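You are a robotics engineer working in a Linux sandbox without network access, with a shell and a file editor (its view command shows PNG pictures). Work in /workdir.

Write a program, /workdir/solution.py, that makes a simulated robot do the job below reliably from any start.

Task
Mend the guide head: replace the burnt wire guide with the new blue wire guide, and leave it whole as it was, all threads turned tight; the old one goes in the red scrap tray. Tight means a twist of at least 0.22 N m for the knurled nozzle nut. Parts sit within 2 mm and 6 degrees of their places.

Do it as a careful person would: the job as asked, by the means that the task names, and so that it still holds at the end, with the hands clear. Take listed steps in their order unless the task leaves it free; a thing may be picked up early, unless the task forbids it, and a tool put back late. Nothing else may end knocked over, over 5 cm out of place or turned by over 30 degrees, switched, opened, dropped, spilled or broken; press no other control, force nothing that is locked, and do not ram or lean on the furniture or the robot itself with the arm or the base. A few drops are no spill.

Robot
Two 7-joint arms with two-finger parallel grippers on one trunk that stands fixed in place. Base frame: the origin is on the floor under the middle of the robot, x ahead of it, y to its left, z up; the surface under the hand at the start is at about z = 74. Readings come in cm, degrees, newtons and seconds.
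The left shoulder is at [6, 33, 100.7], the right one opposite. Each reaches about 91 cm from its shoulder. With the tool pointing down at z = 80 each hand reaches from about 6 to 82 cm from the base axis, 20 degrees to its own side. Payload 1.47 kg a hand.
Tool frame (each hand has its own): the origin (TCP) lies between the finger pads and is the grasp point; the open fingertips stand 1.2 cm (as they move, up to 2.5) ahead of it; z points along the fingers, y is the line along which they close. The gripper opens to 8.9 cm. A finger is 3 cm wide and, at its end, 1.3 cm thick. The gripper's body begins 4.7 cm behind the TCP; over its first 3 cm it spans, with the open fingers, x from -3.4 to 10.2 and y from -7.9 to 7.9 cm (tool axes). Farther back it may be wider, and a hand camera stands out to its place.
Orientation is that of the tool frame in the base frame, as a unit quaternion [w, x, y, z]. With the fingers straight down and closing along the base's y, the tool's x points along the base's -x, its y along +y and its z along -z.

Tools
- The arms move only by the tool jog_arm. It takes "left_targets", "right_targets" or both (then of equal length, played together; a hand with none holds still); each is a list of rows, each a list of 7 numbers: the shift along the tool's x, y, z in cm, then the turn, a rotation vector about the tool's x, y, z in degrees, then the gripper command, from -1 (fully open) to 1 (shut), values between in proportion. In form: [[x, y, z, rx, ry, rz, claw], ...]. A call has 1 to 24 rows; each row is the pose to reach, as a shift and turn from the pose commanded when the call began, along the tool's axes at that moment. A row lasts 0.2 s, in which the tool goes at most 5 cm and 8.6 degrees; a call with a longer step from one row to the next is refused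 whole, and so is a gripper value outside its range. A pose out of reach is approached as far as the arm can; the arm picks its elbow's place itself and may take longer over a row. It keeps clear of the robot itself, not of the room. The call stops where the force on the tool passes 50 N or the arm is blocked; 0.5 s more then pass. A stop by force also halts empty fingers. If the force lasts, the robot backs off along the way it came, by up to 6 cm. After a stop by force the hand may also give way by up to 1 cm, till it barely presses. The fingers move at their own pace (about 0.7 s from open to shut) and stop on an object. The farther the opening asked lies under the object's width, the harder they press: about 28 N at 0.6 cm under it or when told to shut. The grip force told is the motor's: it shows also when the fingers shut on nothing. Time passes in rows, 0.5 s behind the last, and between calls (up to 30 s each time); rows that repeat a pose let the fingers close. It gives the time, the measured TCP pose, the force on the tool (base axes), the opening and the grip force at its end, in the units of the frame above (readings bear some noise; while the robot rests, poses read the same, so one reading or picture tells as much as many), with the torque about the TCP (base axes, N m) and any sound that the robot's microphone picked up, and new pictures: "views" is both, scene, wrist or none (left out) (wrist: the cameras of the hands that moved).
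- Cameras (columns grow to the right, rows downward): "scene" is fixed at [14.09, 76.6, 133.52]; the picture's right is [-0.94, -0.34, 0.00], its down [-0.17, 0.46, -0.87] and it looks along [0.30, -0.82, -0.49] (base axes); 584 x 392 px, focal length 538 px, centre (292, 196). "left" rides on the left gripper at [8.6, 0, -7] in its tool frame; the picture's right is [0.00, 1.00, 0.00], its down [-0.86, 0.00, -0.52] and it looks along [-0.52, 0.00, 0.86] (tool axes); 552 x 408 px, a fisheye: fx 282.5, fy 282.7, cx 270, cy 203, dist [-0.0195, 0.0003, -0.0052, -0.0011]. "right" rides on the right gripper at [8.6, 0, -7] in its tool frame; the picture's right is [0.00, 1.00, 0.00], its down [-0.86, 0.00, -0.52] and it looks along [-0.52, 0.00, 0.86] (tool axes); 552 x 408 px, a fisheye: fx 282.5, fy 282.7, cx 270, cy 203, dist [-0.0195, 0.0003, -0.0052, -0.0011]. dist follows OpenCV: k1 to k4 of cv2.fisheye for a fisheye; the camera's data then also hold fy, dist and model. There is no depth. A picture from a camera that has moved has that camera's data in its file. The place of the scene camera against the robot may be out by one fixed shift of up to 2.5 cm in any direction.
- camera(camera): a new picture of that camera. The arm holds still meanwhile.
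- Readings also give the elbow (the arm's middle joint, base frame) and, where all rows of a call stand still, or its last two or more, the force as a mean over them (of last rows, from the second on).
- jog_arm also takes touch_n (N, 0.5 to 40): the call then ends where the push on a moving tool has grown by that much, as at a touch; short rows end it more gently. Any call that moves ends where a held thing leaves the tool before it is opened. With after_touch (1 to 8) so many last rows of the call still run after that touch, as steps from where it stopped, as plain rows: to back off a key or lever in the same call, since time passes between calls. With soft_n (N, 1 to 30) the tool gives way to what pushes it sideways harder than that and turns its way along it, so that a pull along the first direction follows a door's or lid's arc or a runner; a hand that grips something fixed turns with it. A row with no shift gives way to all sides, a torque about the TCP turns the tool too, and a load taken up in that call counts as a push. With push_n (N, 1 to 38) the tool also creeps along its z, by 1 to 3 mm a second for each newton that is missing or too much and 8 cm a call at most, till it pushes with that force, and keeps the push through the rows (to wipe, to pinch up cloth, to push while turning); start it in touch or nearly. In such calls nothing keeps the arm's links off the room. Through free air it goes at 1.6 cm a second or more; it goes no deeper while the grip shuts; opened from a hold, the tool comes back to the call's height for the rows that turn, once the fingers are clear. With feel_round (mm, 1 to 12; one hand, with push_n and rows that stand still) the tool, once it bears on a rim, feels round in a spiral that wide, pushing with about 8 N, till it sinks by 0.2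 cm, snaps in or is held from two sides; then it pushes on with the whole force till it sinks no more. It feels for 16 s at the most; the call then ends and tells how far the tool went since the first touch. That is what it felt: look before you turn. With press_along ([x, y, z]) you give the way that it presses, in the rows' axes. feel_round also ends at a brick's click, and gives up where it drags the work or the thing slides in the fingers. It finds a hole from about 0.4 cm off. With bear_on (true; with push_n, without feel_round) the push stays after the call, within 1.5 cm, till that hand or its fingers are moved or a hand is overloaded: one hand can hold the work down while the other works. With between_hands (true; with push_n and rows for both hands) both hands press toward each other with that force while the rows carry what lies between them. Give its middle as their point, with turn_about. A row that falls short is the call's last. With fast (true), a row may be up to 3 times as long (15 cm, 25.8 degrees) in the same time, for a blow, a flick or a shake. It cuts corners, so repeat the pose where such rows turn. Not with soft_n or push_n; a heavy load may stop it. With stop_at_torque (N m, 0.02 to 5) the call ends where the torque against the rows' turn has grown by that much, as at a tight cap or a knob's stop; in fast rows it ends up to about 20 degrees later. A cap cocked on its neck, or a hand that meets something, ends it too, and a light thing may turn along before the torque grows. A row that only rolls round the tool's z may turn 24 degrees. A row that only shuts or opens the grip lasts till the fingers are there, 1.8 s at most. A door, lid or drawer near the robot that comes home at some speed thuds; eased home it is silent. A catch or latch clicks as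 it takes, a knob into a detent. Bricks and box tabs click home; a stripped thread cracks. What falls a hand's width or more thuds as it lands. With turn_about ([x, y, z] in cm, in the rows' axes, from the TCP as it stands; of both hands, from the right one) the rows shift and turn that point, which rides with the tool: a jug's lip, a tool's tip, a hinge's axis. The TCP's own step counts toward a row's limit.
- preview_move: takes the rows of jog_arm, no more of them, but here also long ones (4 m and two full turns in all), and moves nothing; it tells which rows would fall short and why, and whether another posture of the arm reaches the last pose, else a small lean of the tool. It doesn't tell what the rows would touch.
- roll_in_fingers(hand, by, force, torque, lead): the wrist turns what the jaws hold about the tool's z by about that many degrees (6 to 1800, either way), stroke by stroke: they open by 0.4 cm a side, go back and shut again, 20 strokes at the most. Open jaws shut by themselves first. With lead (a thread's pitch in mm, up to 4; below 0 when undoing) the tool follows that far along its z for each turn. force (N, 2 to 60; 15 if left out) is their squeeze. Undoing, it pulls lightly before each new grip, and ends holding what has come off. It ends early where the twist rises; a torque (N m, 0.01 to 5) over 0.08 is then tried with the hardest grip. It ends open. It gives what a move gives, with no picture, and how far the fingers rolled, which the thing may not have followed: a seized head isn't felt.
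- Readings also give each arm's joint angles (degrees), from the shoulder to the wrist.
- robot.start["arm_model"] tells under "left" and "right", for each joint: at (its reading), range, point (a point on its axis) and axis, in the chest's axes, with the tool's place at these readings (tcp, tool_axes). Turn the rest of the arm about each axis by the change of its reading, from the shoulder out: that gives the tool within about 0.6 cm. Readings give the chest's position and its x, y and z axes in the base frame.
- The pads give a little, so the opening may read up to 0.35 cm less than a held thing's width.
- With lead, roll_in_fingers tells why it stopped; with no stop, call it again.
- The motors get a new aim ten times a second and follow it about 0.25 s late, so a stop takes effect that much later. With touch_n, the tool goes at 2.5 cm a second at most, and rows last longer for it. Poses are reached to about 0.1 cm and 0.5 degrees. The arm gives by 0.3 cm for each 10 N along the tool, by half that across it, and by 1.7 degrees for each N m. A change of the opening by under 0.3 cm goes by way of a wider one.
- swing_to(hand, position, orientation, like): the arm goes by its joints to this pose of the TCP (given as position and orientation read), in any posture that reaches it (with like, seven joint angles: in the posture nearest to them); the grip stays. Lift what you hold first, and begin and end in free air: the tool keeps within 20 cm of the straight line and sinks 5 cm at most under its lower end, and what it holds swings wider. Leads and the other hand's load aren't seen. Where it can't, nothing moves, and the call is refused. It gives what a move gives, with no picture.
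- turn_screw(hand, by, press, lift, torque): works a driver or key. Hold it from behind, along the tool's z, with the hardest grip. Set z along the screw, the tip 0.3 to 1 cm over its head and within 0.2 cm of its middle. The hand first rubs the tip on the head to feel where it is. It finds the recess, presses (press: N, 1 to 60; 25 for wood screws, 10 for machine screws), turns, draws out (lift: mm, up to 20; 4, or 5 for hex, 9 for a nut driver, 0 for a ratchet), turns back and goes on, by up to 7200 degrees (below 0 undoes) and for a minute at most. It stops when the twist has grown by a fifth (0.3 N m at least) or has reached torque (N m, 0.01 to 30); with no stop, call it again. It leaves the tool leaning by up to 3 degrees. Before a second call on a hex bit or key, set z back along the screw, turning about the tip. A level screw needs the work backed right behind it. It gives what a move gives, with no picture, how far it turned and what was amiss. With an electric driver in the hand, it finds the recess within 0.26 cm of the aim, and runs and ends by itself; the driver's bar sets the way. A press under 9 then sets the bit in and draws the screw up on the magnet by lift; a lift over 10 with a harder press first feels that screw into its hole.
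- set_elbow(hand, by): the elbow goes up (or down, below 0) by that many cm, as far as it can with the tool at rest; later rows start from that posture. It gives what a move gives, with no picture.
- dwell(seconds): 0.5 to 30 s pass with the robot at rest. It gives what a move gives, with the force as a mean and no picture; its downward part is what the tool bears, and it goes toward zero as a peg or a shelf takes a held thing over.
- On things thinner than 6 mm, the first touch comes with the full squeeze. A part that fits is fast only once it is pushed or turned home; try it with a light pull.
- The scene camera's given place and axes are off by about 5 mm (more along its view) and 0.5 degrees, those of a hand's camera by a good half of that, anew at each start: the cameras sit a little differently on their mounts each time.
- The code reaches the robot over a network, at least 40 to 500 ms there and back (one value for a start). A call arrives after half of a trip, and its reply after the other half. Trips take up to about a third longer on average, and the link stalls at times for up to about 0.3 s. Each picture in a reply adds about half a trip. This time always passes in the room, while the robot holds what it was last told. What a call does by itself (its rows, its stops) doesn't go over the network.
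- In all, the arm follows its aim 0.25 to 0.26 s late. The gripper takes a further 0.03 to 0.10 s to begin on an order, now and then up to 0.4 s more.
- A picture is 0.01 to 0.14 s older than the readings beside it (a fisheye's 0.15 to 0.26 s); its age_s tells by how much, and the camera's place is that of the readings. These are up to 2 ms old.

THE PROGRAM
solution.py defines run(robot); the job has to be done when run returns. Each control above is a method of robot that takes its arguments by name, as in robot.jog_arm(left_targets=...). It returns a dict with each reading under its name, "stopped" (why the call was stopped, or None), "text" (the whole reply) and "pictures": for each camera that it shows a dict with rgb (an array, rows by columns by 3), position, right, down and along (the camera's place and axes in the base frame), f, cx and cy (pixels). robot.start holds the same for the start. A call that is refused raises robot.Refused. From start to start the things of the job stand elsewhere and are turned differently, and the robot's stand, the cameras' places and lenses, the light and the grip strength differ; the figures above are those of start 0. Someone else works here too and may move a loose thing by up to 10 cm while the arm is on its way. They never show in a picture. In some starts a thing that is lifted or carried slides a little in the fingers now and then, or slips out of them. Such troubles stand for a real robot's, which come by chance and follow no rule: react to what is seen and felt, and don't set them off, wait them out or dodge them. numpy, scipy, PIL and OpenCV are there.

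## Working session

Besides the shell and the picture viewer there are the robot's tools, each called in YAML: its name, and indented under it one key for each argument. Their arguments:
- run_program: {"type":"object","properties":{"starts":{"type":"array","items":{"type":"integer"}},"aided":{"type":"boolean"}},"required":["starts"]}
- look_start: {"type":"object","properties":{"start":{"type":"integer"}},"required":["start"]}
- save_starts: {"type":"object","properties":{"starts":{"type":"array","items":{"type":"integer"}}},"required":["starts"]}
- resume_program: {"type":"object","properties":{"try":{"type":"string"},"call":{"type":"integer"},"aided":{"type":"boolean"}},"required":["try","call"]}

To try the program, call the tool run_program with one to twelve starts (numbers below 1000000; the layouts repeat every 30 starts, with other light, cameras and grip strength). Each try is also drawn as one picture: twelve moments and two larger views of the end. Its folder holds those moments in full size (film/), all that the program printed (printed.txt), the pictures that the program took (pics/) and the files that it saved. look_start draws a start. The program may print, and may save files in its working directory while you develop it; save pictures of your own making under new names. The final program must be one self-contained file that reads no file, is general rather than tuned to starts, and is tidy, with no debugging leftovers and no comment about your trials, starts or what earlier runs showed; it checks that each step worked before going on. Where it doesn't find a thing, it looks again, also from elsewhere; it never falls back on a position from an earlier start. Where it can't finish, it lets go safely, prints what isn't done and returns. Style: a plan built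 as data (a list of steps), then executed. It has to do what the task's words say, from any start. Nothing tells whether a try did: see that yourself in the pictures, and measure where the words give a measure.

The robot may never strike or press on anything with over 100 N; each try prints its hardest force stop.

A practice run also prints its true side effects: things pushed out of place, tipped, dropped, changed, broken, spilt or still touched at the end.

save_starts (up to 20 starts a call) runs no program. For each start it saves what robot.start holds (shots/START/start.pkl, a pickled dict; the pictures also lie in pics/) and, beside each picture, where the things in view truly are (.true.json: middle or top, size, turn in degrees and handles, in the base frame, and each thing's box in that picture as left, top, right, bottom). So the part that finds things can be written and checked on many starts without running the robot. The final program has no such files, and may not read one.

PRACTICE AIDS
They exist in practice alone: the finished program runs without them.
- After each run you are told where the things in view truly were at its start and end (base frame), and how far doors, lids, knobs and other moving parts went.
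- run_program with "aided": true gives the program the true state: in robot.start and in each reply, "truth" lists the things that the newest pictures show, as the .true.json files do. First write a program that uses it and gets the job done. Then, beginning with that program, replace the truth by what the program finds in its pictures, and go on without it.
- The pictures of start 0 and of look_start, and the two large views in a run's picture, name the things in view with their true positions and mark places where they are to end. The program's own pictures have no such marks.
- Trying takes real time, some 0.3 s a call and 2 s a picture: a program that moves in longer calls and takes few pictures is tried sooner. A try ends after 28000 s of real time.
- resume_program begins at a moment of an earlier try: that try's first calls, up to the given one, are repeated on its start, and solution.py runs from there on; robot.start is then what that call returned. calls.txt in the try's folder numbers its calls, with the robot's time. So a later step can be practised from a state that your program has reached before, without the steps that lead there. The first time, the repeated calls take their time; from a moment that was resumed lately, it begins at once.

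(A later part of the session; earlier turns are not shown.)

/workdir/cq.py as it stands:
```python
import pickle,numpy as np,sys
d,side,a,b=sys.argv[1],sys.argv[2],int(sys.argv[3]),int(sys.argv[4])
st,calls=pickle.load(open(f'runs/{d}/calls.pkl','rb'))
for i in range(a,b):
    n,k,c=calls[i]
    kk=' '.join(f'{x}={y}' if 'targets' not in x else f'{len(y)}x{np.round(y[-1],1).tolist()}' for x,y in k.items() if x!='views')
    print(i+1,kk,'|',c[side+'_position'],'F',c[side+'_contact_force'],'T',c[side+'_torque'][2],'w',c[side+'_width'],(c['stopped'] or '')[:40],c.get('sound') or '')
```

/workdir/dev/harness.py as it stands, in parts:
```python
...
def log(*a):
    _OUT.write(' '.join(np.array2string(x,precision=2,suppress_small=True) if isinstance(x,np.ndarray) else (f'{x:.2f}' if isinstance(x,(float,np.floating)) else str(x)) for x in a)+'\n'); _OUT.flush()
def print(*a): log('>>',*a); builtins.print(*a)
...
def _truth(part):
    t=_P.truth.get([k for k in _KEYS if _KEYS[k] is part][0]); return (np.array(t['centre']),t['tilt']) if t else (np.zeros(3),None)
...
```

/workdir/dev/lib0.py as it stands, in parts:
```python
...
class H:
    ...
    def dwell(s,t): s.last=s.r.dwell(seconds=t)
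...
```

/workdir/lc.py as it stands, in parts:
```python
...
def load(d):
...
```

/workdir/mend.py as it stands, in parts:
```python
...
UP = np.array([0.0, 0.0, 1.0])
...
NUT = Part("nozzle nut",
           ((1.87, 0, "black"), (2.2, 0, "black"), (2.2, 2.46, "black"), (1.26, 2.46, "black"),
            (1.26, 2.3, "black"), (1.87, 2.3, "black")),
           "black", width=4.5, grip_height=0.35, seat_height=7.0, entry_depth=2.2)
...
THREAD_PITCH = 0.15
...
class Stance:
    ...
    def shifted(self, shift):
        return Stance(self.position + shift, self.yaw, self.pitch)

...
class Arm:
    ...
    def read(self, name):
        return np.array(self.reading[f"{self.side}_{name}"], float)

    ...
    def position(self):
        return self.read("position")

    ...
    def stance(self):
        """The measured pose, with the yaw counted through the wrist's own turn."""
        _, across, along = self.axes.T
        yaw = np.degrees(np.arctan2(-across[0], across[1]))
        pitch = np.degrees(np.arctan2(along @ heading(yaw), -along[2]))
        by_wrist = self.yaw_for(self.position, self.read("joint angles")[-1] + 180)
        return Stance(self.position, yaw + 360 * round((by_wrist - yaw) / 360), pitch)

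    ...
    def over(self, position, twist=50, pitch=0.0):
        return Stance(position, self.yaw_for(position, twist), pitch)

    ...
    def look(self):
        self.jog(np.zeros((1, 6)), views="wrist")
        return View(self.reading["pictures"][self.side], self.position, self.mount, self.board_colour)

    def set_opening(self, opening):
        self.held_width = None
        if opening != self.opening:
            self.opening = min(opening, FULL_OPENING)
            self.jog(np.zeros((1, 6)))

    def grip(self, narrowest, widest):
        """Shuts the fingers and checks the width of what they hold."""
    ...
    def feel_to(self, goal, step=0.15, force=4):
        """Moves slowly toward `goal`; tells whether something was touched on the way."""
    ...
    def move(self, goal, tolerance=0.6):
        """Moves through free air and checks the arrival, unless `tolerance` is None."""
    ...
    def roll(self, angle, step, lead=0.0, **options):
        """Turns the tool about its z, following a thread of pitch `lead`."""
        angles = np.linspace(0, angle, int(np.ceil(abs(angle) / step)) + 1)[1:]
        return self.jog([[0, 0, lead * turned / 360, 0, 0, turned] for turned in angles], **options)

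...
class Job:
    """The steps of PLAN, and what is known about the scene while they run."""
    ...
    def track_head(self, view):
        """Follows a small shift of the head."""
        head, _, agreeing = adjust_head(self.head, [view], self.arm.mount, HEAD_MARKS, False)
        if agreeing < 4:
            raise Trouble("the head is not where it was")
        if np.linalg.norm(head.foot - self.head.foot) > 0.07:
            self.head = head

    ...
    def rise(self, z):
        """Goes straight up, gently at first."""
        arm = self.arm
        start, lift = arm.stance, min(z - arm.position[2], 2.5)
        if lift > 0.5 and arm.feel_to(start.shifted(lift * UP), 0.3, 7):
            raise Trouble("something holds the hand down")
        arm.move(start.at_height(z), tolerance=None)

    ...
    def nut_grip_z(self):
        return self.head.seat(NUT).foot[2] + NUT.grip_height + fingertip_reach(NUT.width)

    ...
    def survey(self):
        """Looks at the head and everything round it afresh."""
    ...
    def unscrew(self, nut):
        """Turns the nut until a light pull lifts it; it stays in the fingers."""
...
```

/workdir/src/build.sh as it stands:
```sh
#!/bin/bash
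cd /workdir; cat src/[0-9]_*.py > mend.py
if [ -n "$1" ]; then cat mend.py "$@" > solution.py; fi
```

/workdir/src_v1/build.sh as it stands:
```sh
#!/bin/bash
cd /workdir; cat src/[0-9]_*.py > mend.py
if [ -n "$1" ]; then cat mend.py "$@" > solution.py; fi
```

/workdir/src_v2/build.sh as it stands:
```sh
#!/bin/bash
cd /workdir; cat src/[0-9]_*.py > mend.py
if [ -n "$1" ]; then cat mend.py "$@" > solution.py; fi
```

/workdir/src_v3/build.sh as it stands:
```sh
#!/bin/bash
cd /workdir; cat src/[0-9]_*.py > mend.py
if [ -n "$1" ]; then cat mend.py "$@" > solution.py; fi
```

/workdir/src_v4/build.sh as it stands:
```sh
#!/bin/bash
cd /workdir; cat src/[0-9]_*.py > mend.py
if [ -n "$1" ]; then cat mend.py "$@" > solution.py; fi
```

run_program:
  starts: [1,25,28,4,7,15]
  aided: true

```text
start 1: the program ran to its end; ended at 1486 s after 942 calls; force stops 0; side effects: none; picture: runs/030_start1/film.png
truly, at the start (base frame, cm): blue wire guide middle [51.5, -5.4, 76.4], turned 108.0 degrees; jet nozzle middle [33.0, 8.0, 85.3], turned -90.0 degrees; knurled nozzle nut middle [33.0, 8.0, 83.3], turned -90.0 degrees; red scrap tray top [34.2, -5.9, 75.4], turned 75.0 degrees; guide head middle [33.0, 8.0, 78.9], turned -90.0 degrees; red scrap tray middle [34.2, -5.9, 76.2], turned 75.0 degrees; guide kit board middle [37.0, 8.0, 75.4], turned -90.0 degrees; guide head leaflet middle [69.7, 17.8, 87.3], turned -97.0 degrees; red parts case middle [43.0, -40.5, 74.8], turned 7.0 degrees; blue parts case middle [29.0, -41.0, 74.8], turned -8.0 degrees
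truly, at the end (base frame, cm): blue wire guide middle [32.9, 7.9, 82.8], turned 136.0 degrees; jet nozzle middle [33.0, 7.9, 85.3], turned -9.0 degrees; knurled nozzle nut middle [33.0, 7.9, 83.3], turned -84.0 degrees; burnt wire guide middle [34.2, -6.0, 76.8], turned -105.0 degrees; red scrap tray top [34.2, -5.9, 75.4], turned 75.0 degrees; guide head middle [33.0, 7.9, 78.9], turned -92.0 degrees; guide kit board middle [37.0, 8.0, 75.4], turned -90.0 degrees; red scrap tray middle [34.2, -5.9, 76.2], turned 75.0 degrees; guide head leaflet middle [69.7, 17.8, 87.3], turned -97.0 degrees
set aside nozzle nut: the part left the fingers
set aside nozzle nut: the nut is back on its thread
set aside jet nozzle: the part left the fingers
fit retaining ring: the retaining ring is not where it was
fit jet nozzle: the part left the fingers
The nut bears 0.36 N m.
Done: the new guide is in the head and the burnt one in the tray.

start 25: the program ran to its end; ended at 1167 s after 577 calls; force stops 0; side effects: none; picture: runs/030_start25/film.png
truly, at the start (base frame, cm): blue wire guide middle [48.5, 8.9, 76.4], turned 135.0 degrees; jet nozzle middle [33.0, 18.0, 85.3], turned -90.0 degrees; knurled nozzle nut middle [33.0, 18.0, 83.3], turned -90.0 degrees; red scrap tray top [37.3, 1.2, 75.4], turned -92.0 degrees; guide head middle [33.0, 18.0, 78.9], turned -90.0 degrees; red scrap tray middle [37.3, 1.2, 76.2], turned -92.0 degrees; guide kit board middle [37.0, 18.0, 75.4], turned -90.0 degrees
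truly, at the end (base frame, cm): jet nozzle middle [33.0, 18.0, 85.3], turned -96.0 degrees; knurled nozzle nut middle [33.0, 18.0, 83.3], turned -53.0 degrees; guide head middle [33.0, 18.0, 78.9], turned -90.0 degrees; guide kit board middle [37.0, 18.0, 75.4], turned -90.0 degrees; red scrap tray middle [37.3, 1.2, 76.2], turned -92.0 degrees; brown mailer left wall top middle [33.1, -45.8, 74.1], turned to 0.0 degrees (shut 90.0, open 0.0); brown mailer left front ear middle [25.1, -50.0, 74.1], turned to -0.0 degrees (shut 90.0, open 0.0); brown mailer left inner wall middle [33.1, -42.6, 74.1], turned to 0.0 degrees (shut 90.0, open 0.0); brown mailer left outer wall middle [33.1, -49.0, 74.1], turned to -0.0 degrees (shut 90.0, open 0.0); blue parts case middle [29.0, -31.0, 74.8], turned -8.0 degrees; brown mailer left back ear middle [41.1, -50.0, 74.1], turned to 0.0 degrees (shut 90.0, open 0.0); brown mailer front wall middle [25.0, -61.0, 74.1], turned to -0.0 degrees (shut 90.0, open 0.0); brown mailer middle [33.1, -61.0, 74.1], turned -90.0 degrees; red parts case middle [43.0, -30.5, 74.8], turned 7.0 degrees; brown mailer back wall middle [41.3, -61.0, 74.1], turned to -0.0 degrees (shut 90.0, open 0.0); brown mailer left lid wing middle [49.3, -50.9, 74.1], turned to 0.0 degrees (shut 90.0, open 0.0)
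truly, parts that move: brown mailer left wall top turns from 90 (shut) to 0 (open) degrees: 0 at the start, 0 to 0 on the way, 0 at the end; brown mailer left front ear turns from 90 (shut) to 0 (open) degrees: -0 at the start, -0 to -0 on the way, -0 at the end; brown mailer left inner wall turns from 90 (shut) to 0 (open) degrees: 0 at the start, 0 to 0 on the way, 0 at the end; brown mailer left outer wall turns from 90 (shut) to 0 (open) degrees: -0 at the start, -0 to -0 on the way, -0 at the end; brown mailer left back ear turns from 90 (shut) to 0 (open) degrees: 0 at the start, 0 to 0 on the way, 0 at the end; brown mailer front wall turns from 90 (shut) to 0 (open) degrees: -0 at the start, -0 to -0 on the way, -0 at the end; brown mailer back wall turns from 90 (shut) to 0 (open) degrees: -0 at the start, -0 to -0 on the way, -0 at the end; brown mailer left lid wing turns from 90 (shut) to 0 (open) degrees: 0 at the start, 0 to 0 on the way, 0 at the end
set aside nozzle nut: the part left the fingers
fit retaining ring: the part left the fingers
fit nozzle nut: the part left the fingers
The nut bears 0.30 N m.
Done: the new guide is in the head and the burnt one in the tray.

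start 28: the program ran to its end; ended at 1575 s after 921 calls; force stops 0; side effects: none; picture: runs/030_start28/film.png
truly, at the start (base frame, cm): blue wire guide middle [41.5, -5.4, 76.4], turned -84.0 degrees; jet nozzle middle [33.0, -2.0, 85.3], turned -90.0 degrees; knurled nozzle nut middle [33.0, -2.0, 83.3], turned -90.0 degrees; red scrap tray top [53.9, -16.7, 75.1], turned -77.0 degrees; guide head middle [33.0, -2.0, 78.9], turned -90.0 degrees; red scrap tray middle [54.1, -16.7, 76.0], turned -77.0 degrees; guide kit board middle [37.0, -2.0, 75.4], turned -90.0 degrees; guide head leaflet middle [70.8, -14.2, 87.3], turned -88.0 degrees; red parts case middle [43.0, -50.5, 74.8], turned 7.0 degrees
truly, at the end (base frame, cm): blue wire guide middle [33.1, -2.1, 82.8], turned -74.0 degrees; retaining ring middle [33.0, -2.1, 83.3], turned -155.0 degrees; jet nozzle middle [33.1, -2.1, 85.3], turned -67.0 degrees; knurled nozzle nut middle [33.1, -2.1, 83.3], turned 58.0 degrees; burnt wire guide middle [54.6, -16.6, 76.5], turned -94.0 degrees; red scrap tray top [54.1, -16.7, 75.1], turned -78.0 degrees; guide head middle [33.1, -2.1, 78.9], turned -66.0 degrees; guide kit board middle [37.0, -2.0, 75.4], turned -90.0 degrees; red scrap tray middle [54.3, -16.7, 75.9], turned -78.0 degrees; guide head leaflet middle [70.8, -14.2, 87.3], turned -88.0 degrees
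truly, parts that move: brown mailer left inner wall turns from 90 (shut) to 0 (open) degrees: 0 at the start, 0 to 0 on the way, 0 at the end; brown mailer left wall top turns from 90 (shut) to 0 (open) degrees: 0 at the start, 0 to 0 on the way, 0 at the end; brown mailer left outer wall turns from 90 (shut) to 0 (open) degrees: -0 at the start, -0 to -0 on the way, -0 at the end; brown mailer left front ear turns from 90 (shut) to 0 (open) degrees: -0 at the start, -0 to -0 on the way, -0 at the end
set aside nozzle nut: the part left the fingers
set aside nozzle nut: the nut is back on its thread
unscrew nozzle nut: the nut does not come off
scrap burnt wire guide: the part left the fingers
scrap burnt wire guide: the fingers cannot get at the burnt wire guide
scrap burnt wire guide: the fingers cannot get at the burnt wire guide
fit retaining ring: the part left the fingers
fit retaining ring: the part left the fingers
fit nozzle nut: the part left the fingers
The nut bears 0.31 N m.
Done: the new guide is in the head and the burnt one in the tray.

start 4: the program ran to its end; ended at 1725 s after 1040 calls; force stops 0; side effects: none; picture: runs/030_start4/film.png
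truly, at the start (base frame, cm): blue wire guide middle [47.8, -1.1, 76.4], turned -76.0 degrees; jet nozzle middle [38.0, 8.0, 85.3], turned -90.0 degrees; knurled nozzle nut middle [38.0, 8.0, 83.3], turned -90.0 degrees; red scrap tray top [57.8, -6.8, 75.3], turned -120.0 degrees; guide head middle [38.0, 8.0, 78.9], turned -90.0 degrees; guide kit board middle [42.0, 8.0, 75.4], turned -90.0 degrees; red scrap tray middle [57.9, -6.8, 76.1], turned -120.0 degrees; blue parts case middle [34.0, -41.0, 74.8], turned -8.0 degrees
truly, at the end (base frame, cm): jet nozzle middle [37.9, 8.1, 85.3], turned -124.0 degrees; knurled nozzle nut middle [37.9, 8.1, 83.3], turned 156.0 degrees; burnt wire guide middle [62.1, -6.3, 75.7], turned -73.0 degrees; red scrap tray top [58.6, -7.0, 75.2], turned -125.0 degrees; guide head middle [37.9, 8.1, 78.9], turned -92.0 degrees; guide kit board middle [42.0, 8.0, 75.4], turned -90.0 degrees; red scrap tray middle [58.7, -7.0, 76.0], turned -125.0 degrees; blue parts case middle [34.0, -41.0, 74.8], turned -8.0 degrees; brown mailer left inner wall middle [38.1, -52.6, 74.1], turned to 0.0 degrees (shut 90.0, open 0.0); brown mailer left wall top middle [38.1, -55.7, 74.1], turned to 0.0 degrees (shut 90.0, open 0.0); brown mailer left front ear middle [30.1, -60.0, 74.1], turned to -0.0 degrees (shut 90.0, open 0.0); brown mailer left outer wall middle [38.1, -59.0, 74.1], turned to -0.0 degrees (shut 90.0, open 0.0); red parts case middle [48.0, -40.5, 74.8], turned 7.0 degrees; guide head leaflet middle [76.7, 10.9, 87.3], turned -87.0 degrees; brown mailer left back ear middle [46.1, -59.9, 74.1], turned to 0.0 degrees (shut 90.0, open 0.0); brown mailer front wall middle [30.0, -71.0, 74.1], turned to -0.0 degrees (shut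 90.0, open 0.0)
truly, parts that move: brown mailer left inner wall turns from 90 (shut) to 0 (open) degrees: 0 at the start, 0 to 0 on the way, 0 at the end; brown mailer left wall top turns from 90 (shut) to 0 (open) degrees: 0 at the start, 0 to 0 on the way, 0 at the end; brown mailer left front ear turns from 90 (shut) to 0 (open) degrees: -0 at the start, -0 to -0 on the way, -0 at the end; brown mailer left outer wall turns from 90 (shut) to 0 (open) degrees: -0 at the start, -0 to -0 on the way, -0 at the end; brown mailer left back ear turns from 90 (shut) to 0 (open) degrees: 0 at the start, 0 to 0 on the way, 0 at the end; brown mailer front wall turns from 90 (shut) to 0 (open) degrees: -0 at the start, -0 to -0 on the way, -0 at the end
set aside nozzle nut: the part left the fingers
fit retaining ring: the part left the fingers
fit jet nozzle: the part left the fingers
The nut bears 0.33 N m.
Done: the new guide is in the head and the burnt one in the tray.

start 7: the program ran to its end; ended at 1187 s after 709 calls; force stops 0; side effects: none; picture: runs/030_start7/film.png
truly, at the start (base frame, cm): blue wire guide middle [58.8, -2.9, 76.4], turned -172.0 degrees; jet nozzle middle [43.0, 13.0, 85.3], turned -90.0 degrees; knurled nozzle nut middle [43.0, 13.0, 83.3], turned -90.0 degrees; red scrap tray top [44.9, -1.6, 75.4], turned -132.0 degrees; red scrap tray middle [44.9, -1.6, 76.2], turned -132.0 degrees; guide head middle [43.0, 13.0, 78.9], turned -90.0 degrees; guide kit board middle [47.0, 13.0, 75.4], turned -90.0 degrees; blue parts case middle [39.0, -36.0, 74.8], turned -8.0 degrees; red parts case middle [53.0, -35.5, 74.8], turned 7.0 degrees
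truly, at the end (base frame, cm): jet nozzle middle [43.0, 13.1, 85.3], turned -141.0 degrees; knurled nozzle nut middle [43.0, 13.1, 83.3], turned 79.0 degrees; burnt wire guide middle [44.9, -1.8, 76.8], turned 17.0 degrees; red scrap tray top [44.9, -1.6, 75.4], turned -132.0 degrees; guide head middle [43.0, 13.1, 78.9], turned -90.0 degrees; guide kit board middle [47.0, 13.0, 75.4], turned -90.0 degrees; red scrap tray middle [44.9, -1.6, 76.2], turned -132.0 degrees; brown mailer left front ear middle [35.1, -54.9, 74.1], turned to -0.0 degrees (shut 90.0, open 0.0); blue parts case middle [39.0, -36.0, 74.8], turned -8.0 degrees; brown mailer left inner wall middle [43.1, -47.6, 74.1], turned to 0.0 degrees (shut 90.0, open 0.0); brown mailer left wall top middle [43.1, -50.7, 74.1], turned to 0.0 degrees (shut 90.0, open 0.0); brown mailer left outer wall middle [43.1, -54.0, 74.1], turned to -0.0 degrees (shut 90.0, open 0.0); guide head leaflet middle [79.5, 22.2, 87.3], turned -74.0 degrees; brown mailer front wall middle [35.0, -66.0, 74.1], turned to -0.0 degrees (shut 90.0, open 0.0); brown mailer left back ear middle [51.1, -54.9, 74.1], turned to 0.0 degrees (shut 90.0, open 0.0); red parts case middle [53.0, -35.5, 74.8], turned 7.0 degrees
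truly, parts that move: brown mailer left front ear turns from 90 (shut) to 0 (open) degrees: -0 at the start, -0 to -0 on the way, -0 at the end; brown mailer left inner wall turns from 90 (shut) to 0 (open) degrees: 0 at the start, 0 to 0 on the way, 0 at the end; brown mailer left wall top turns from 90 (shut) to 0 (open) degrees: 0 at the start, 0 to 0 on the way, 0 at the end; brown mailer left outer wall turns from 90 (shut) to 0 (open) degrees: -0 at the start, -0 to -0 on the way, -0 at the end; brown mailer front wall turns from 90 (shut) to 0 (open) degrees: -0 at the start, -0 to -0 on the way, -0 at the end; brown mailer left back ear turns from 90 (shut) to 0 (open) degrees: 0 at the start, 0 to 0 on the way, 0 at the end
fit blue wire guide: the part left the fingers
fit jet nozzle: the part left the fingers
fit nozzle nut: the part left the fingers
The nut bears 0.32 N m.
Done: the new guide is in the head and the burnt one in the tray.

start 15: the program ran to its end; ended at 1299 s after 678 calls; force stops 0; side effects: none; picture: runs/030_start15/film.png
truly, at the start (base frame, cm): blue wire guide middle [38.3, -13.0, 76.4], turned 5.0 degrees; jet nozzle middle [33.0, 8.0, 85.3], turned -90.0 degrees; knurled nozzle nut middle [33.0, 8.0, 83.3], turned -90.0 degrees; red scrap tray top [34.8, -4.8, 75.4], turned -175.0 degrees; guide head middle [33.0, 8.0, 78.9], turned -90.0 degrees; red scrap tray middle [34.8, -4.8, 76.2], turned -175.0 degrees; guide kit board middle [37.0, 8.0, 75.4], turned -90.0 degrees; guide head leaflet middle [70.8, 15.1, 87.3], turned -92.0 degrees
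truly, at the end (base frame, cm): blue wire guide middle [37.6, -3.9, 76.4], turned -19.0 degrees; retaining ring middle [42.3, 18.7, 75.5], turned -97.0 degrees; jet nozzle middle [30.1, 20.7, 76.4], turned -148.0 degrees; knurled nozzle nut middle [44.5, 10.3, 76.3], turned -86.0 degrees; burnt wire guide middle [34.6, -5.0, 76.8], turned -163.0 degrees; red scrap tray top [34.8, -4.8, 75.4], turned -175.0 degrees; red scrap tray middle [34.8, -4.8, 76.2], turned -175.0 degrees; guide head middle [33.1, 7.8, 78.9], turned -77.0 degrees; guide kit board middle [37.0, 8.0, 75.4], turned -90.0 degrees; blue parts case middle [29.0, -41.0, 74.8], turned -8.0 degrees; brown mailer left inner wall middle [33.1, -52.6, 74.1], turned to 0.0 degrees (shut 90.0, open 0.0); brown mailer left wall top middle [33.1, -55.8, 74.1], turned to 0.0 degrees (shut 90.0, open 0.0); red parts case middle [43.0, -40.5, 74.8], turned 7.0 degrees; brown mailer left outer wall middle [33.1, -59.0, 74.1], turned to -0.0 degrees (shut 90.0, open 0.0); brown mailer left front ear middle [25.1, -60.0, 74.1], turned to -0.0 degrees (shut 90.0, open 0.0); brown mailer left back ear middle [41.1, -59.9, 74.1], turned to 0.0 degrees (shut 90.0, open 0.0)
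truly, parts that move: brown mailer left inner wall turns from 90 (shut) to 0 (open) degrees: 0 at the start, 0 to 0 on the way, 0 at the end; brown mailer left wall top turns from 90 (shut) to 0 (open) degrees: 0 at the start, 0 to 0 on the way, 0 at the end; brown mailer left outer wall turns from 90 (shut) to 0 (open) degrees: -0 at the start, -0 to -0 on the way, -0 at the end; brown mailer left front ear turns from 90 (shut) to 0 (open) degrees: -0 at the start, -0 to -0 on the way, -0 at the end; brown mailer left back ear turns from 90 (shut) to 0 (open) degrees: 0 at the start, 0 to 0 on the way, 0 at the end; brown mailer front wall turns from 90 (shut) to 0 (open) degrees: -0 at the start, -0 to -0 on the way, -0 at the end; brown mailer left lid wing turns from 90 (shut) to 0 (open) degrees: 0 at the start, 0 to 0 on the way, 0 at the end
set aside nozzle nut: the part left the fingers
set aside nozzle nut: the nut is back on its thread
unscrew nozzle nut: the nut does not come off
fit blue wire guide: the part left the fingers
fit blue wire guide: the fingers cannot get at the blue wire guide
fit blue wire guide: the fingers cannot get at the blue wire guide
fit blue wire guide: the fingers cannot get at the blue wire guide
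fit blue wire guide: the fingers cannot get at the blue wire guide
fit blue wire guide: the fingers cannot get at the blue wire guide
fit blue wire guide: the fingers cannot get at the blue wire guide
fit blue wire guide: the fingers cannot get at the blue wire guide
fit blue wire guide: the fingers cannot get at the blue wire guide
Not done: fit blue wire guide; fit retaining ring; fit jet nozzle; fit nozzle nut; tighten nozzle nut
```

```bash
cd /workdir; sed -n 14,62p runs/030_start28/out.txt | cut -c1-150; python3 cq.py 030_start28 right 158 215 | sed 's/0\.0,/0,/g; s/-0,/0,/g' | grep -v "^[0-9]* 2x.*-0.3\]"
```

```text
[94] t 170.20 set_aside right nozzle nut
  [94] put [44.51  1.54 77.73] twist 110.00 pitch 0.00
   DROP 96 nozzle nut row 0 of 10 [34.27 -1.62 90.74]
>> set aside nozzle nut: the part left the fingers
[98] t 178.90 recover right 
[101] t 183.90 survey right
    spot 0.62 [32.91 -2.15 74.99] 0
    [111] head [33.03 -1.92 74.99] 0.09 moved [0.12 0.23 0.  ] n 25
    tray [ 54.02 -16.75  74.99] 101.31 [54.1, -16.7, 76.0]
[111] t 201.20 set_aside right nozzle nut
[111] t 201.20 locate right nozzle nut
    [111] free 40 q 0.60 at [33.03 -1.95 83.58] tilt 0 err [ 0.03  0.05 -0.12] true tilt 0 dt 1.74
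    [123] free 25 q 0.59 at [33.01 -1.93 83.69] tilt 1 err [ 0.01  0.07 -0.01] true tilt 0 dt 2.82
>> set aside nozzle nut: the nut is back on its thread
[123] t 224.70 recover right 
[125] t 231.30 survey right
    spot 0.63 [33.03 -2.02 74.99] -2
    [135] head [33.03 -1.93 74.99] 0.13 moved [-0.    0.09  0.  ] n 25
    tray [ 54.02 -16.63  74.99] 102.53 [54.1, -16.7, 76.0]
[135] t 247.00 unscrew right nozzle nut
  [135] take right [33.03 -1.93 85.15] twist 50.00 pitch 0.00 put 0.00 True open 6.10 cost 0.00
    [142] slide nut 2 1.50 q 0.60 moved [-0.02 -0.04  0.  ] err [-0.    0.02 -0.01] true tilt 0
    [145] slide nut 2 0.20 q 0.49 moved [0.02 0.01 0.  ] err [ 0.01  0.04 -0.01] true tilt 0
    hold [0.06 0.   2.72] w 4.53
>> unscrew nozzle nut: the nut does not come off
[196] t 355.90 recover right 
  [196] put [44.56  1.49 77.73] twist 109.91 pitch -0.34
[202] t 365.00 survey right
    spot 0.65 [33.03 -2.13 74.99] 24
    [212] head [33.14 -2.04 74.99] 24.33 moved [0.12 0.09 0.  ] n 26
    tray [ 53.99 -16.15  74.99] 102.80 [54.1, -16.7, 76.0]
[212] t 380.60 unscrew right nozzle nut
[212] t 380.60 locate right nozzle nut
    [212] free 40 q 0.55 at [33.17 -2.02 83.52] tilt 1 err [ 0.07 -0.02 -0.18] true tilt 0 dt 1.58
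    [228] free 25 q 0.57 at [33.14 -2.01 83.68] tilt 0 err [ 0.04 -0.01 -0.02] true tilt 0 dt 2.70
  [228] take right [33.14 -2.04 85.14] twist 50.00 pitch 0.00 put 0.00 True open 6.10 cost 0.00
    [232] slide nut 2 1.50 q 0.59 moved [-0.02 -0.03  0.  ] err [ 0.02 -0.04 -0.02] true tilt 0
    [235] slide nut 2 0.20 q 0.49 moved [ 0.03 -0.02  0.  ] err [ 0.05 -0.05 -0.02] true tilt 0
    hold [0.01 0.   2.68] w 4.59
[239] t 433.40 set_aside right nozzle nut
  [239] put [43.63  2.94 77.7 ] twist 170.00 pitch 0.00
[249] t 455.90 set_aside right jet nozzle
  [249] take right [33.14 -2.04 86.89] twist 50.00 pitch 0 put 0.00 True open 4.00 cost -3.00
    [256] head [33.13 -2.07 74.99] 24.27 moved [-0.01 -0.02  0.  ] n 6
    [256] slide nozzle 2 1.50 q 0.74 moved [-0.03 -0.07  0.  ] err [ 0.01 -0.01 -0.01] true tilt 0
    [259] slide nozzle 2 0.20 q 0.72 moved [0.05 0.   0.  ] err [ 0.07 -0.01 -0.01] true tilt 0
    hold [-0.04  0.    2.97] w 2.39
  [264] put [27.14  9.48 77.97] twist 155.01 pitch 0.00
[273] t 499.30 set_aside right retaining ring
161 1x[0, 0, 0, 0, 0, 0, 1.0] | [32.99, -1.93, 85.06] F [-0.2, -0.1, -0.4] T 0.01 w 4.56  
162 2x[0, 0, 0, 0, 0, 0, 1.0] | [32.99, -1.93, 85.06] F [-0.3, -0.1, 0.9] T -0.04 w 4.56  
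163 16x[0, 0, -0.1, 0, 0, -240, 1.0] | [32.98, -2.1, 85.1] F [-1.6, -3.7, 0.2] T -0.16 w 4.46  
164 8x[0, 0, -0.7, -0.2, 0, 0, 1.0] touch_n=4 | [32.98, -2.1, 85.11] F [-1.1, -3.3, -0.1] T -0.11 w 4.46 stopped in row 4 (right hand): the force 
165 1x[0, 0, 0, 0, 0, 0, -0.3] | [32.98, -2.09, 85.12] F [-0.1, 0.1, -0.2] T 0.0 w 5.71  
166 13x[0, 0, 0, 0, 0, 240.3, -0.3] | [32.99, -1.93, 85.08] F [0, -0.4, -0.1] T 0.02 w 5.71  
168 1x[0, 0, 0, 0, 0, 0, 1.0] | [32.94, -1.97, 85.09] F [-3.5, -1.5, 1.1] T -0.04 w 4.44  
169 2x[0, 0, 0, 0, 0, 0, 1.0] | [32.95, -1.97, 85.09] F [-3.4, -2.4, 1.9] T -0.04 w 4.44  
170 16x[0, 0, -0.1, 0, 0, -240, 1.0] | [33.02, -2.14, 85.09] F [-3.3, -7.2, 0.7] T -0.17 w 4.55  
171 8x[0, 0, -0.7, -0.3, 0, 0, 1.0] touch_n=4 | [33.01, -2.14, 85.09] F [-2.5, -3.6, 0.6] T -0.16 w 4.55 stopped in row 2 (right hand): the force 
172 1x[0, 0, 0, 0, 0, 0, -0.3] | [33.02, -2.13, 85.1] F [0, 0.4, -0.4] T 0.02 w 5.69  
173 12x[0, 0, 0, 0, 0, 239.9, -0.3] | [33.0, -1.91, 85.12] F [0.6, 0.9, 0.2] T 0.01 w 5.69  
176 1x[0, 0, 0, 0, 0, 0, 1.0] | [32.95, -1.96, 85.05] F [-3.1, -0.9, 2.0] T 0.0 w 4.53  
177 2x[0, 0, 0, 0, 0, 0, 1.0] | [32.95, -1.96, 85.05] F [-3.9, -1.5, 1.5] T -0.05 w 4.53  
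178 16x[0, 0, -0.1, 0, 0, -240, 1.0] | [32.96, -2.19, 85.01] F [-3.0, -7.3, 1.5] T -0.32 w 4.59  
179 8x[0, 0, -0.7, -0.1, 0, 0, 1.0] touch_n=4 | [32.96, -2.18, 85.01] F [-3.3, -6.1, 1.9] T -0.14 w 4.59 stopped in row 3 (right hand): the force 
180 1x[0, 0, 0, 0, 0, 0, -0.3] | [32.97, -2.17, 85.02] F [-0.3, -0.3, -0.3] T 0.0 w 5.72  
181 12x[0, 0, 0, 0, 0, 239.8, -0.3] | [33.06, -1.96, 85.05] F [0.8, -0.5, -0.3] T 0.01 w 5.72  
187 1x[0, 0, 0, 0, 0, 0, 1.0] | [33.05, -1.92, 85.07] F [0, -0.8, 0.0] T 0.06 w 4.62  
188 2x[0, 0, 0, 0, 0, 0, 1.0] | [33.05, -1.92, 85.07] F [-0.1, 0.5, 0.0] T 0.02 w 4.62  
189 16x[0, 0, -0.1, 0, 0, -240, 1.0] | [32.91, -2.05, 85.07] F [-3.1, -3.0, -0.4] T -0.33 w 4.62  
190 8x[0, 0, -0.7, 0, 0, 0, 1.0] touch_n=4 | [32.91, -2.04, 85.07] F [-2.4, -3.6, 0.0] T -0.13 w 4.62 stopped in row 4 (right hand): the force 
191 1x[0, 0, 0, 0, 0, 0, -0.3] | [32.92, -2.03, 85.09] F [-0.1, 0, -0.6] T -0.01 w 5.61  
192 12x[0, 0, 0, 0, 0, 239.6, -0.3] | [33.0, -1.92, 85.09] F [0.4, 0.6, -0.2] T -0.02 w 5.61  
194 1x[0, 0, 0, 0, 0, 0, 1.0] | [33.07, -1.89, 85.12] F [0.8, 2.2, 1.9] T -0.01 w 4.6  
195 2x[0, 0, 0, 0, 0, 0, 1.0] | [33.07, -1.89, 85.12] F [1.3, 2.2, 1.8] T 0.0 w 4.6  
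196 16x[0, 0, -0.1, 0, 0, -240, 1.0] | [32.92, -2.07, 85.09] F [-3.7, -4.4, 0.1] T -0.42 w 4.56  
197 9x[0, 0, -2.5, -0.2, 0, 0, 1.0] touch_n=7 | [32.93, -2.03, 85.1] F [-0.8, -2.4, 0.2] T -0.03 w 4.56 stopped in row 3 (right hand): the force 
198 22x[0, 0, 6.5, -0.2, 0, 0, 1.0] touch_n=3 | [32.94, -2.03, 85.1] F [-1.1, -3.9, -0.7] T -0.02 w 4.56 stopped in row 2 (right hand): the force 
199 1x[0, 0, 0, 0, 0, 0, -0.4] | [32.94, -2.03, 85.1] F [-0.2, -0.2, 1.1] T -0.02 w 6.13  
200 9x[0, 0, -2.5, -0.2, 0, 0, -0.4] touch_n=7 | [33.04, -2.01, 87.64] F [0.2, 0.2, 0.3] T -0.03 w 6.13  
201 5x[0.1, 0, -11.3, 0.2, 0.1, 0, -0.4] | [32.91, -1.84, 98.96] F [-0.5, 0, 0.0] T -0.01 w 6.13  
202 1x[0, 0, 0, 0, 0, 0, -1.0] | [32.91, -1.83, 98.96] F [-0.4, 0.3, 0.4] T -0.01 w 8.9  
203 2x[-0.1, -0.1, 0, -0.3, -0.5, -5.1, -1.0] | [33.07, -1.94, 98.96] F [-0.6, 0.2, 0.1] T 0.02 w 8.9  
204 1x[0, 0, 0, 0, 0, 0, -1.0] | [33.06, -1.94, 98.97] F [0.1, -0.6, 0.1] T -0.04 w 8.9  
205 2x[0, -0.2, 0, 0.3, 0.2, 0.3, -1.0] | [33.01, -2.12, 98.94] F [-0.6, 0, -0.6] T 0.03 w 8.9  
206 1x[0, 0, 0, 0, 0, 0, -1.0] | [33.02, -2.12, 98.94] F [-0.2, -1.2, -0.3] T -0.04 w 8.9  
207 12x[0, 0, 0, -0.2, 0.2, 85.3, -1.0] | [33.06, -2.23, 99.02] F [0.5, 0.1, -0.2] T 0.02 w 8.9  
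208 1x[0, 0, 0, 0, 0, 0, -1.0] | [33.07, -2.22, 99.02] F [-1.2, 0.2, -0.5] T 0.02 w 8.9  
209 12x[0.1, 0, 0, -0.1, -0.3, 84.8, -1.0] | [33.05, -2.16, 99.01] F [-1.1, -0.2, 0.7] T 0.03 w 8.9  
210 1x[0, 0, 0, 0, 0, 0, -1.0] | [33.05, -2.16, 99.01] F [-0.7, 0.3, 0.6] T 0.02 w 8.9  
211 12x[0, 0, 0, 0.1, 0.1, 85.0, -1.0] | [32.97, -2.14, 98.98] F [0.4, 0.1, 0.4] T 0.0 w 8.9  
212 1x[0, 0, 0, 0, 0, 0, -1.0] | [32.97, -2.13, 98.98] F [0, 0, 0.4] T -0.03 w 8.9  
213 9x[0, 0, -2.5, 0.2, 0, 0, -1.0] touch_n=7 | [32.98, -2.16, 101.46] F [-0.3, 0, 0.1] T 0.0 w 8.9  
214 4x[0, 0, -6.5, 0.2, 0, -0.1, -1.0] | [32.88, -2.1, 108.1] F [-0.2, 0.3, 0.4] T -0.02 w 8.9  
215 hand=right position=[32.88, -2.1, 108.1] orientation=[0, 0.8140136337416717, -0.5808457661743601, 0.0] like=[48.97989732745028, 0, 0, 100, 0, 80, 120.0] | [32.85, -2.09, 108.09] F [-0.3, 0.7, 0.3] T -0.01 w 8.9  
```

```bash
cd /workdir; python3 cq.py 030_start28 right 144 160 | sed 's/0\.0,/0,/g; s/-0,/0,/g'; echo; python3 cq.py 030_start28 right 78 96 | sed 's/0\.0,/0,/g; s/-0,/0,/g'; python3 - <<'E'
import pickle
st,calls=pickle.load(open('/workdir/runs/030_start28/calls.pkl','rb'))
for i in (93,148,149,150,151,152,153,154,155,156,157,163): 
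    c=calls[i][2]; print(i+1,c['right_torque'],c['stopped'],c.get('sound'))
E
```

```text
145 1x[0, 0, 0, 0, 0, 0, -0.4] | [33.05, -1.94, 85.13] F [0, 0.2, -0.4] T 0.01 w 6.1  
146 2x[0, 0, 0, -0.1, 0.2, -0.1, -0.4] | [33.0, -2.03, 85.13] F [0.4, 0.7, 0.6] T -0.01 w 6.1  
147 2x[0, 0.1, 0, -0.1, 0.2, -0.1, -0.4] | [33.06, -1.96, 85.1] F [-0.5, 0, 1.0] T -0.02 w 6.1  
148 2x[0, 0, -0.1, 0, -0.3, 0.3, -0.4] | [32.99, -1.89, 85.16] F [-1.0, 0.1, 0.7] T 0.0 w 6.1  
149 2x[0, -0.1, 0, 0, 0.1, 0, -0.4] | [32.97, -2.02, 85.18] F [0.2, 0.2, 0.5] T -0.04 w 6.1  
150 2x[-0.1, 0.1, 0, 0, 0.1, 0, -0.4] | [33.1, -1.93, 85.18] F [-0.5, -0.1, -0.5] T 0.0 w 6.1  
151 1x[0, 0, 0, 0, 0, 0, 1.0] | [33.1, -1.98, 85.18] F [-0.1, -0.3, -0.2] T 0.05 w 4.57  
152 2x[0, 0, 0, 0, 0, 0, 1.0] | [33.1, -1.98, 85.18] F [-0.1, -0.1, 0.0] T -0.01 w 4.53  
153 8x[0, 0, -0.7, 0.1, 0, 0, 1.0] touch_n=4 | [33.1, -1.98, 85.18] F [-0.5, -0.7, -0.2] T -0.06 w 4.53 stopped in row 3 (right hand): the force 
154 1x[0, 0, 0, 0, 0, 0, -0.3] | [33.1, -1.97, 85.19] F [0.9, 0.7, -0.3] T 0.0 w 5.68  
155 12x[0, 0, 0, 0, 0, 239.9, -0.3] | [33.07, -1.94, 85.19] F [-0.2, -0.3, -1.0] T -0.02 w 5.68  
156 2x[0, 0, 0.1, 0.2, 0, -0.1, -0.3] | [33.08, -1.95, 85.06] F [0.6, 0.6, 1.2] T 0.0 w 5.68  
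157 2x[0, 0, 0, 0.1, -0.1, 0.1, -0.3] | [32.98, -1.94, 85.08] F [-0.1, -0.1, -1.1] T -0.02 w 5.68  
158 2x[0, 0, 0, -0.3, 0.3, 0.1, -0.3] | [32.97, -1.94, 85.08] F [0.2, 0.1, -0.2] T 0.0 w 5.68  
159 2x[0, -0.1, 0, 0.1, -0.1, 0.1, -0.3] | [33.12, -1.89, 85.07] F [0.4, -0.5, 0.6] T 0.0 w 5.68  
160 2x[0, 0.1, 0, 0.1, -0.1, -0.3, -0.3] | [32.98, -1.93, 85.06] F [-0.4, 0.3, -0.1] T 0.01 w 5.68  

79 2x[-0.1, 0, -0.1, 0.3, 0.1, -0.1, -0.3] | [33.0, -1.91, 84.93] F [0.2, -0.4, 0.3] T -0.02 w 5.69  
80 2x[0, 0, -0.1, -0.4, 0.1, -0.1, -0.3] | [32.99, -1.92, 85.04] F [-0.8, 0, 0.3] T -0.01 w 5.69  
81 1x[0, 0, 0, 0, 0, 0, 1.0] | [32.98, -1.91, 85.05] F [-2.5, 0.7, 0.8] T -0.03 w 4.43  
82 2x[0, 0, 0, 0, 0, 0, 1.0] | [32.98, -1.91, 85.05] F [-2.8, 0.6, 1.2] T -0.02 w 4.43  
83 16x[0, 0, -0.1, 0, 0, -240, 1.0] | [33.08, -1.99, 85.18] F [2.8, -1.2, -0.5] T 0.0 w 4.43  
84 1x[0, 0, 0, 0, 0, 0, -0.3] | [32.97, -1.94, 85.17] F [0.1, 0.2, -0.5] T 0.0 w 5.71  
85 12x[0, 0, 0, 0, 0, 240, -0.3] | [32.97, -1.97, 85.16] F [0.7, -0.4, 0.4] T -0.04 w 5.71  
86 2x[0, 0, 0.1, 0, -0.2, -0.4, -0.3] | [33.0, -1.87, 85.05] F [0, 0.4, 0.1] T 0.04 w 5.71  
87 2x[0.1, 0, 0, 0, -0.2, 0.4, -0.3] | [33.06, -1.97, 85.1] F [-0.9, -0.8, -1.1] T 0.03 w 5.71  
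88 2x[0, 0, 0, -0.1, 0.3, 0.1, -0.3] | [33.07, -1.98, 85.09] F [-0.4, 0.4, -0.1] T 0.03 w 5.71  
89 2x[-0.1, 0, 0, 0, 0.3, 0.1, -0.3] | [32.95, -1.93, 85.05] F [-0.5, -0.1, -0.4] T 0.02 w 5.71  
90 2x[0.1, 0, 0, 0, -0.4, -0.5, -0.3] | [33.03, -1.99, 85.07] F [0.5, -0.5, 0.7] T 0.01 w 5.71  
91 1x[0, 0, 0, 0, 0, 0, 1.0] | [33.0, -2.0, 85.07] F [-0.2, 0.3, -0.5] T -0.01 w 4.45  
92 2x[0, 0, 0, 0, 0, 0, 1.0] | [33.0, -2.0, 85.07] F [0.3, -0.1, 0.1] T 0.03 w 4.45  
93 16x[0, 0, -0.1, 0, 0, -240, 1.0] | [32.99, -2.02, 85.12] F [0.2, 0.1, 0.2] T -0.01 w 4.45  
94 8x[0, 0, -0.7, 0.1, 0, 0, 1.0] touch_n=4 | [32.98, -2.02, 85.86] F [0.4, 0.5, -0.3] T 0.03 w 4.45  
95 9x[0, 0, -2.5, 0.1, 0, 0, 1.0] touch_n=7 | [32.99, -2.01, 88.39] F [-0.4, 0.1, -0.4] T 0.0 w 4.45  
96 2x[0, 0, -2.3, 0.1, 0, 0, 1.0] | [32.99, -2.02, 90.74] F [-0.2, -1.0, -0.9] T 0.03 w 4.45  
94 [-0.04, 0.01, 0.03] None None
149 [0.01, 0.0, -0.04] None None
150 [-0.01, -0.01, 0.0] None None
151 [0.04, 0.02, 0.05] None None
152 [0.0, 0.02, -0.01] None None
153 [0.02, -0.02, -0.06] stopped in row 3 (right hand): the force on the tool changed by as much as was asked; the commanded pose now lies on the row's line, as far along as the tool got None
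154 [0.02, -0.02, 0.0] None None
155 [-0.01, 0.01, -0.02] None None
156 [-0.02, -0.02, 0.0] None None
157 [-0.01, 0.01, -0.02] None None
158 [0.03, -0.02, 0.0] None None
164 [-0.01, -0.01, -0.11] stopped in row 4 (right hand): the force on the tool changed by as much as was asked; the commanded pose now lies on the row's line, as far along as the tool got None
```

```bash
cd /workdir; cat > dev/nutx.py <<'E'

def _exp(robot):
    job=Job(robot); job.survey(); job.unscrew(NUT); arm=job.arm
    def tq(): return float(arm.read('torque')[2])
    def pull(f):
        z=arm.position[2]; hit=arm.feel_to(arm.stance.shifted(0.7*UP),0.1,f); log('   pull',f,'stuck' if hit else 'FREE',arm.position[2]-z); return not hit
    def turn(a):
        s=arm.roll(a,15,THREAD_PITCH,stop_at_torque=0.15); log('   turn',a,'stopped' if s else 'ok',tq(),'w',float(arm.read('width')),'z',arm.position[2]-job.nut_grip_z())
    for trial,(h,mode) in enumerate([(5,'pull'),(5,'turn'),(0.3,'pull'),(2,'pull'),(5,'pull'),(2,'turn'),(5,'turn'),(0.3,'turn')]):
        st=arm.over(np.r_[job.head.foot[:2],job.nut_grip_z()+0.4],170)
        job.rise(st.position[2]+max(h,1)); arm.move(st.shifted(max(h,1)*UP),0.1); arm.move(st.shifted(h*UP),0.1)
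        arm.set_opening(5.7); arm.robot.dwell(seconds=1.5)
        job.rise(st.position[2]+6); job.track_head(arm.look()); st=arm.over(np.r_[job.head.foot[:2],job.nut_grip_z()+0.4],170)
        log('TRIAL',h,mode,_truth(NUT),job.head.yaw)
        if arm.feel_to(st,0.3): log('touch'); return
        arm.move(st,0.05); arm.grip(4.5,4.5)
        if pull(4): continue
        if mode=='pull' and (pull(4) or pull(6) or pull(8) or pull(10)): continue
        turn(-30)
        if pull(4): continue
        turn(60); turn(-100)
        if pull(4) or pull(10): continue
        log('give up'); return
_run=_exp
E
src/build.sh dev/harness.py dev/nutx.py
```

```text
(no output)
```

run_program:
  starts: [28,15]
  aided: true

```text
start 28: the program ran to its end; ended at 381 s after 239 calls; force stops 0; side effects: guide nut is still touched; picture: runs/031_start28/film.png
truly, at the start (base frame, cm): blue wire guide middle [41.5, -5.4, 76.4], turned -84.0 degrees; jet nozzle middle [33.0, -2.0, 85.3], turned -90.0 degrees; knurled nozzle nut middle [33.0, -2.0, 83.3], turned -90.0 degrees; red scrap tray top [53.9, -16.7, 75.1], turned -77.0 degrees; guide head middle [33.0, -2.0, 78.9], turned -90.0 degrees; red scrap tray middle [54.1, -16.7, 76.0], turned -77.0 degrees; guide kit board middle [37.0, -2.0, 75.4], turned -90.0 degrees; guide head leaflet middle [70.8, -14.2, 87.3], turned -88.0 degrees; red parts case middle [43.0, -50.5, 74.8], turned 7.0 degrees
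truly, at the end (base frame, cm): blue wire guide middle [41.5, -5.4, 76.4], turned -84.0 degrees; jet nozzle middle [33.0, -1.9, 85.3], turned -83.0 degrees; knurled nozzle nut middle [33.0, -1.9, 84.4], turned -76.0 degrees; red scrap tray top [54.0, -16.7, 75.1], turned -77.0 degrees; guide head middle [33.0, -2.0, 78.9], turned -90.0 degrees; guide kit board middle [37.0, -2.0, 75.4], turned -90.0 degrees; red scrap tray middle [54.1, -16.7, 76.0], turned -77.0 degrees; guide head leaflet middle [70.8, -14.2, 87.3], turned -88.0 degrees

start 15: the program ran to its end; ended at 390 s after 255 calls; force stops 0; side effects: guide nut is still touched; picture: runs/031_start15/film.png
truly, at the start (base frame, cm): blue wire guide middle [38.3, -13.0, 76.4], turned 5.0 degrees; jet nozzle middle [33.0, 8.0, 85.3], turned -90.0 degrees; knurled nozzle nut middle [33.0, 8.0, 83.3], turned -90.0 degrees; red scrap tray top [34.8, -4.8, 75.4], turned -175.0 degrees; guide head middle [33.0, 8.0, 78.9], turned -90.0 degrees; red scrap tray middle [34.8, -4.8, 76.2], turned -175.0 degrees; guide kit board middle [37.0, 8.0, 75.4], turned -90.0 degrees; guide head leaflet middle [70.8, 15.1, 87.3], turned -92.0 degrees
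truly, at the end (base frame, cm): blue wire guide middle [38.3, -13.0, 76.4], turned 5.0 degrees; jet nozzle middle [32.9, 8.1, 85.3], turned -85.0 degrees; knurled nozzle nut middle [32.9, 8.0, 84.4], turned -86.0 degrees; red scrap tray top [34.8, -4.8, 75.4], turned -175.0 degrees; guide head middle [33.0, 8.0, 78.9], turned -90.0 degrees; guide kit board middle [37.0, 8.0, 75.4], turned -90.0 degrees; red scrap tray middle [34.8, -4.8, 76.2], turned -175.0 degrees; guide head leaflet middle [70.8, 15.1, 87.3], turned -92.0 degrees
```

```bash
cd /workdir; for s in 28 15; do grep -A12 -E "TRIAL" runs/031_start$s/out.txt | grep -v "head \[" | cut -c1-140; done
```

```text
TRIAL 5 pull (array([33. , -2. , 83.7]), 0) 0.06
   pull 4 stuck 0.00
   pull 4 stuck 0.00
   pull 6 stuck 0.00
   pull 8 FREE 0.69
TRIAL 5 turn (array([33. , -2. , 83.7]), 0) 0.06
   pull 4 stuck 0.00
   turn -30 stopped -0.03 w 4.59 z 0.42
   pull 4 stuck 0.00
   turn 60 ok 0.01 w 4.59 z 0.41
   turn -100 ok -0.01 w 4.59 z 0.44
   pull 4 FREE 0.70
TRIAL 0.30 pull (array([33. , -2. , 83.7]), 0) 0.06
   pull 4 stuck 0.00
   pull 4 stuck 0.01
   pull 6 stuck 0.00
   pull 8 FREE 0.67
TRIAL 2 pull (array([33. , -2. , 83.7]), 0) 0.06
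   pull 4 stuck 0.00
   pull 4 stuck 0.00
   pull 6 stuck 0.01
   pull 8 FREE 0.61
TRIAL 5 pull (array([33. , -2. , 83.7]), 0) 0.06
   pull 4 stuck 0.00
   pull 4 stuck 0.00
   pull 6 stuck 0.00
   pull 8 FREE 0.75
TRIAL 2 turn (array([33. , -2. , 83.7]), 0) 0.06
   pull 4 stuck 0.00
   turn -30 stopped 0.01 w 4.61 z 0.53
   pull 4 stuck 0.00
   turn 60 ok 0.01 w 4.61 z 0.51
   turn -100 ok 0.04 w 4.61 z 0.53
   pull 4 FREE 0.72
TRIAL 5 turn (array([33. , -2. , 83.7]), 0) 0.06
   pull 4 stuck 0.00
   turn -30 stopped -0.03 w 4.60 z 0.33
   pull 4 stuck 0.00
   turn 60 ok 0.03 w 4.60 z 0.30
   turn -100 ok 0.00 w 4.60 z 0.33
   pull 4 FREE 0.71
TRIAL 0.30 turn (array([33. , -2. , 83.7]), 0) 0.06
   pull 4 stuck 0.00
   turn -30 stopped -0.01 w 4.49 z 0.41
   pull 4 stuck 0.00
   turn 60 ok -0.01 w 4.49 z 0.38
   turn -100 ok -0.02 w 4.45 z 0.42
   pull 4 FREE 0.73
TRIAL 5 pull (array([33. ,  8. , 83.7]), 0) 0.11
   pull 4 stuck 0.00
   pull 4 stuck 0.00
   pull 6 FREE 0.70
TRIAL 5 turn (array([33. ,  8. , 83.7]), 0) 0.11
   pull 4 stuck 0.00
   turn -30 stopped -0.02 w 4.62 z 0.42
   pull 4 stuck 0.00
   turn 60 ok -0.05 w 4.62 z 0.40
   turn -100 ok -0.02 w 4.62 z 0.42
   pull 4 FREE 0.73
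TRIAL 0.30 pull (array([33. ,  8. , 83.7]), 0) 0.11
   pull 4 stuck 0.00
   pull 4 stuck 0.00
   pull 6 stuck 0.00
   pull 8 FREE 0.66
TRIAL 2 pull (array([33. ,  8. , 83.7]), 0) 0.11
   pull 4 stuck 0.00
   pull 4 stuck 0.00
   pull 6 stuck 0.00
   pull 8 stuck 0.00
   pull 10 FREE 0.76
TRIAL 5 pull (array([33. ,  8. , 83.7]), 0) 0.11
   pull 4 stuck 0.00
   pull 4 stuck 0.00
   pull 6 stuck 0.00
   pull 8 FREE 0.72
TRIAL 2 turn (array([33. ,  8. , 83.7]), 0) 0.11
   pull 4 stuck 0.00
   turn -30 stopped -0.06 w 4.59 z 0.45
   pull 4 stuck 0.00
   turn 60 ok 0.04 w 4.59 z 0.41
   turn -100 ok 0.02 w 4.59 z 0.45
   pull 4 FREE 0.62
TRIAL 5 turn (array([33. ,  8. , 83.7]), 0) 0.11
   pull 4 stuck 0.01
   turn -30 stopped -0.02 w 4.55 z 0.41
   pull 4 stuck 0.00
   turn 60 ok -0.02 w 4.55 z 0.39
   turn -100 ok 0.00 w 4.55 z 0.43
   pull 4 FREE 0.66
TRIAL 0.30 turn (array([33. ,  8. , 83.7]), 0) 0.11
   pull 4 stuck 0.00
   turn -30 stopped 0.02 w 4.61 z 0.45
   pull 4 stuck 0.00
   turn 60 ok 0.03 w 4.61 z 0.43
   turn -100 ok 0.05 w 4.61 z 0.50
   pull 4 FREE 0.71
```

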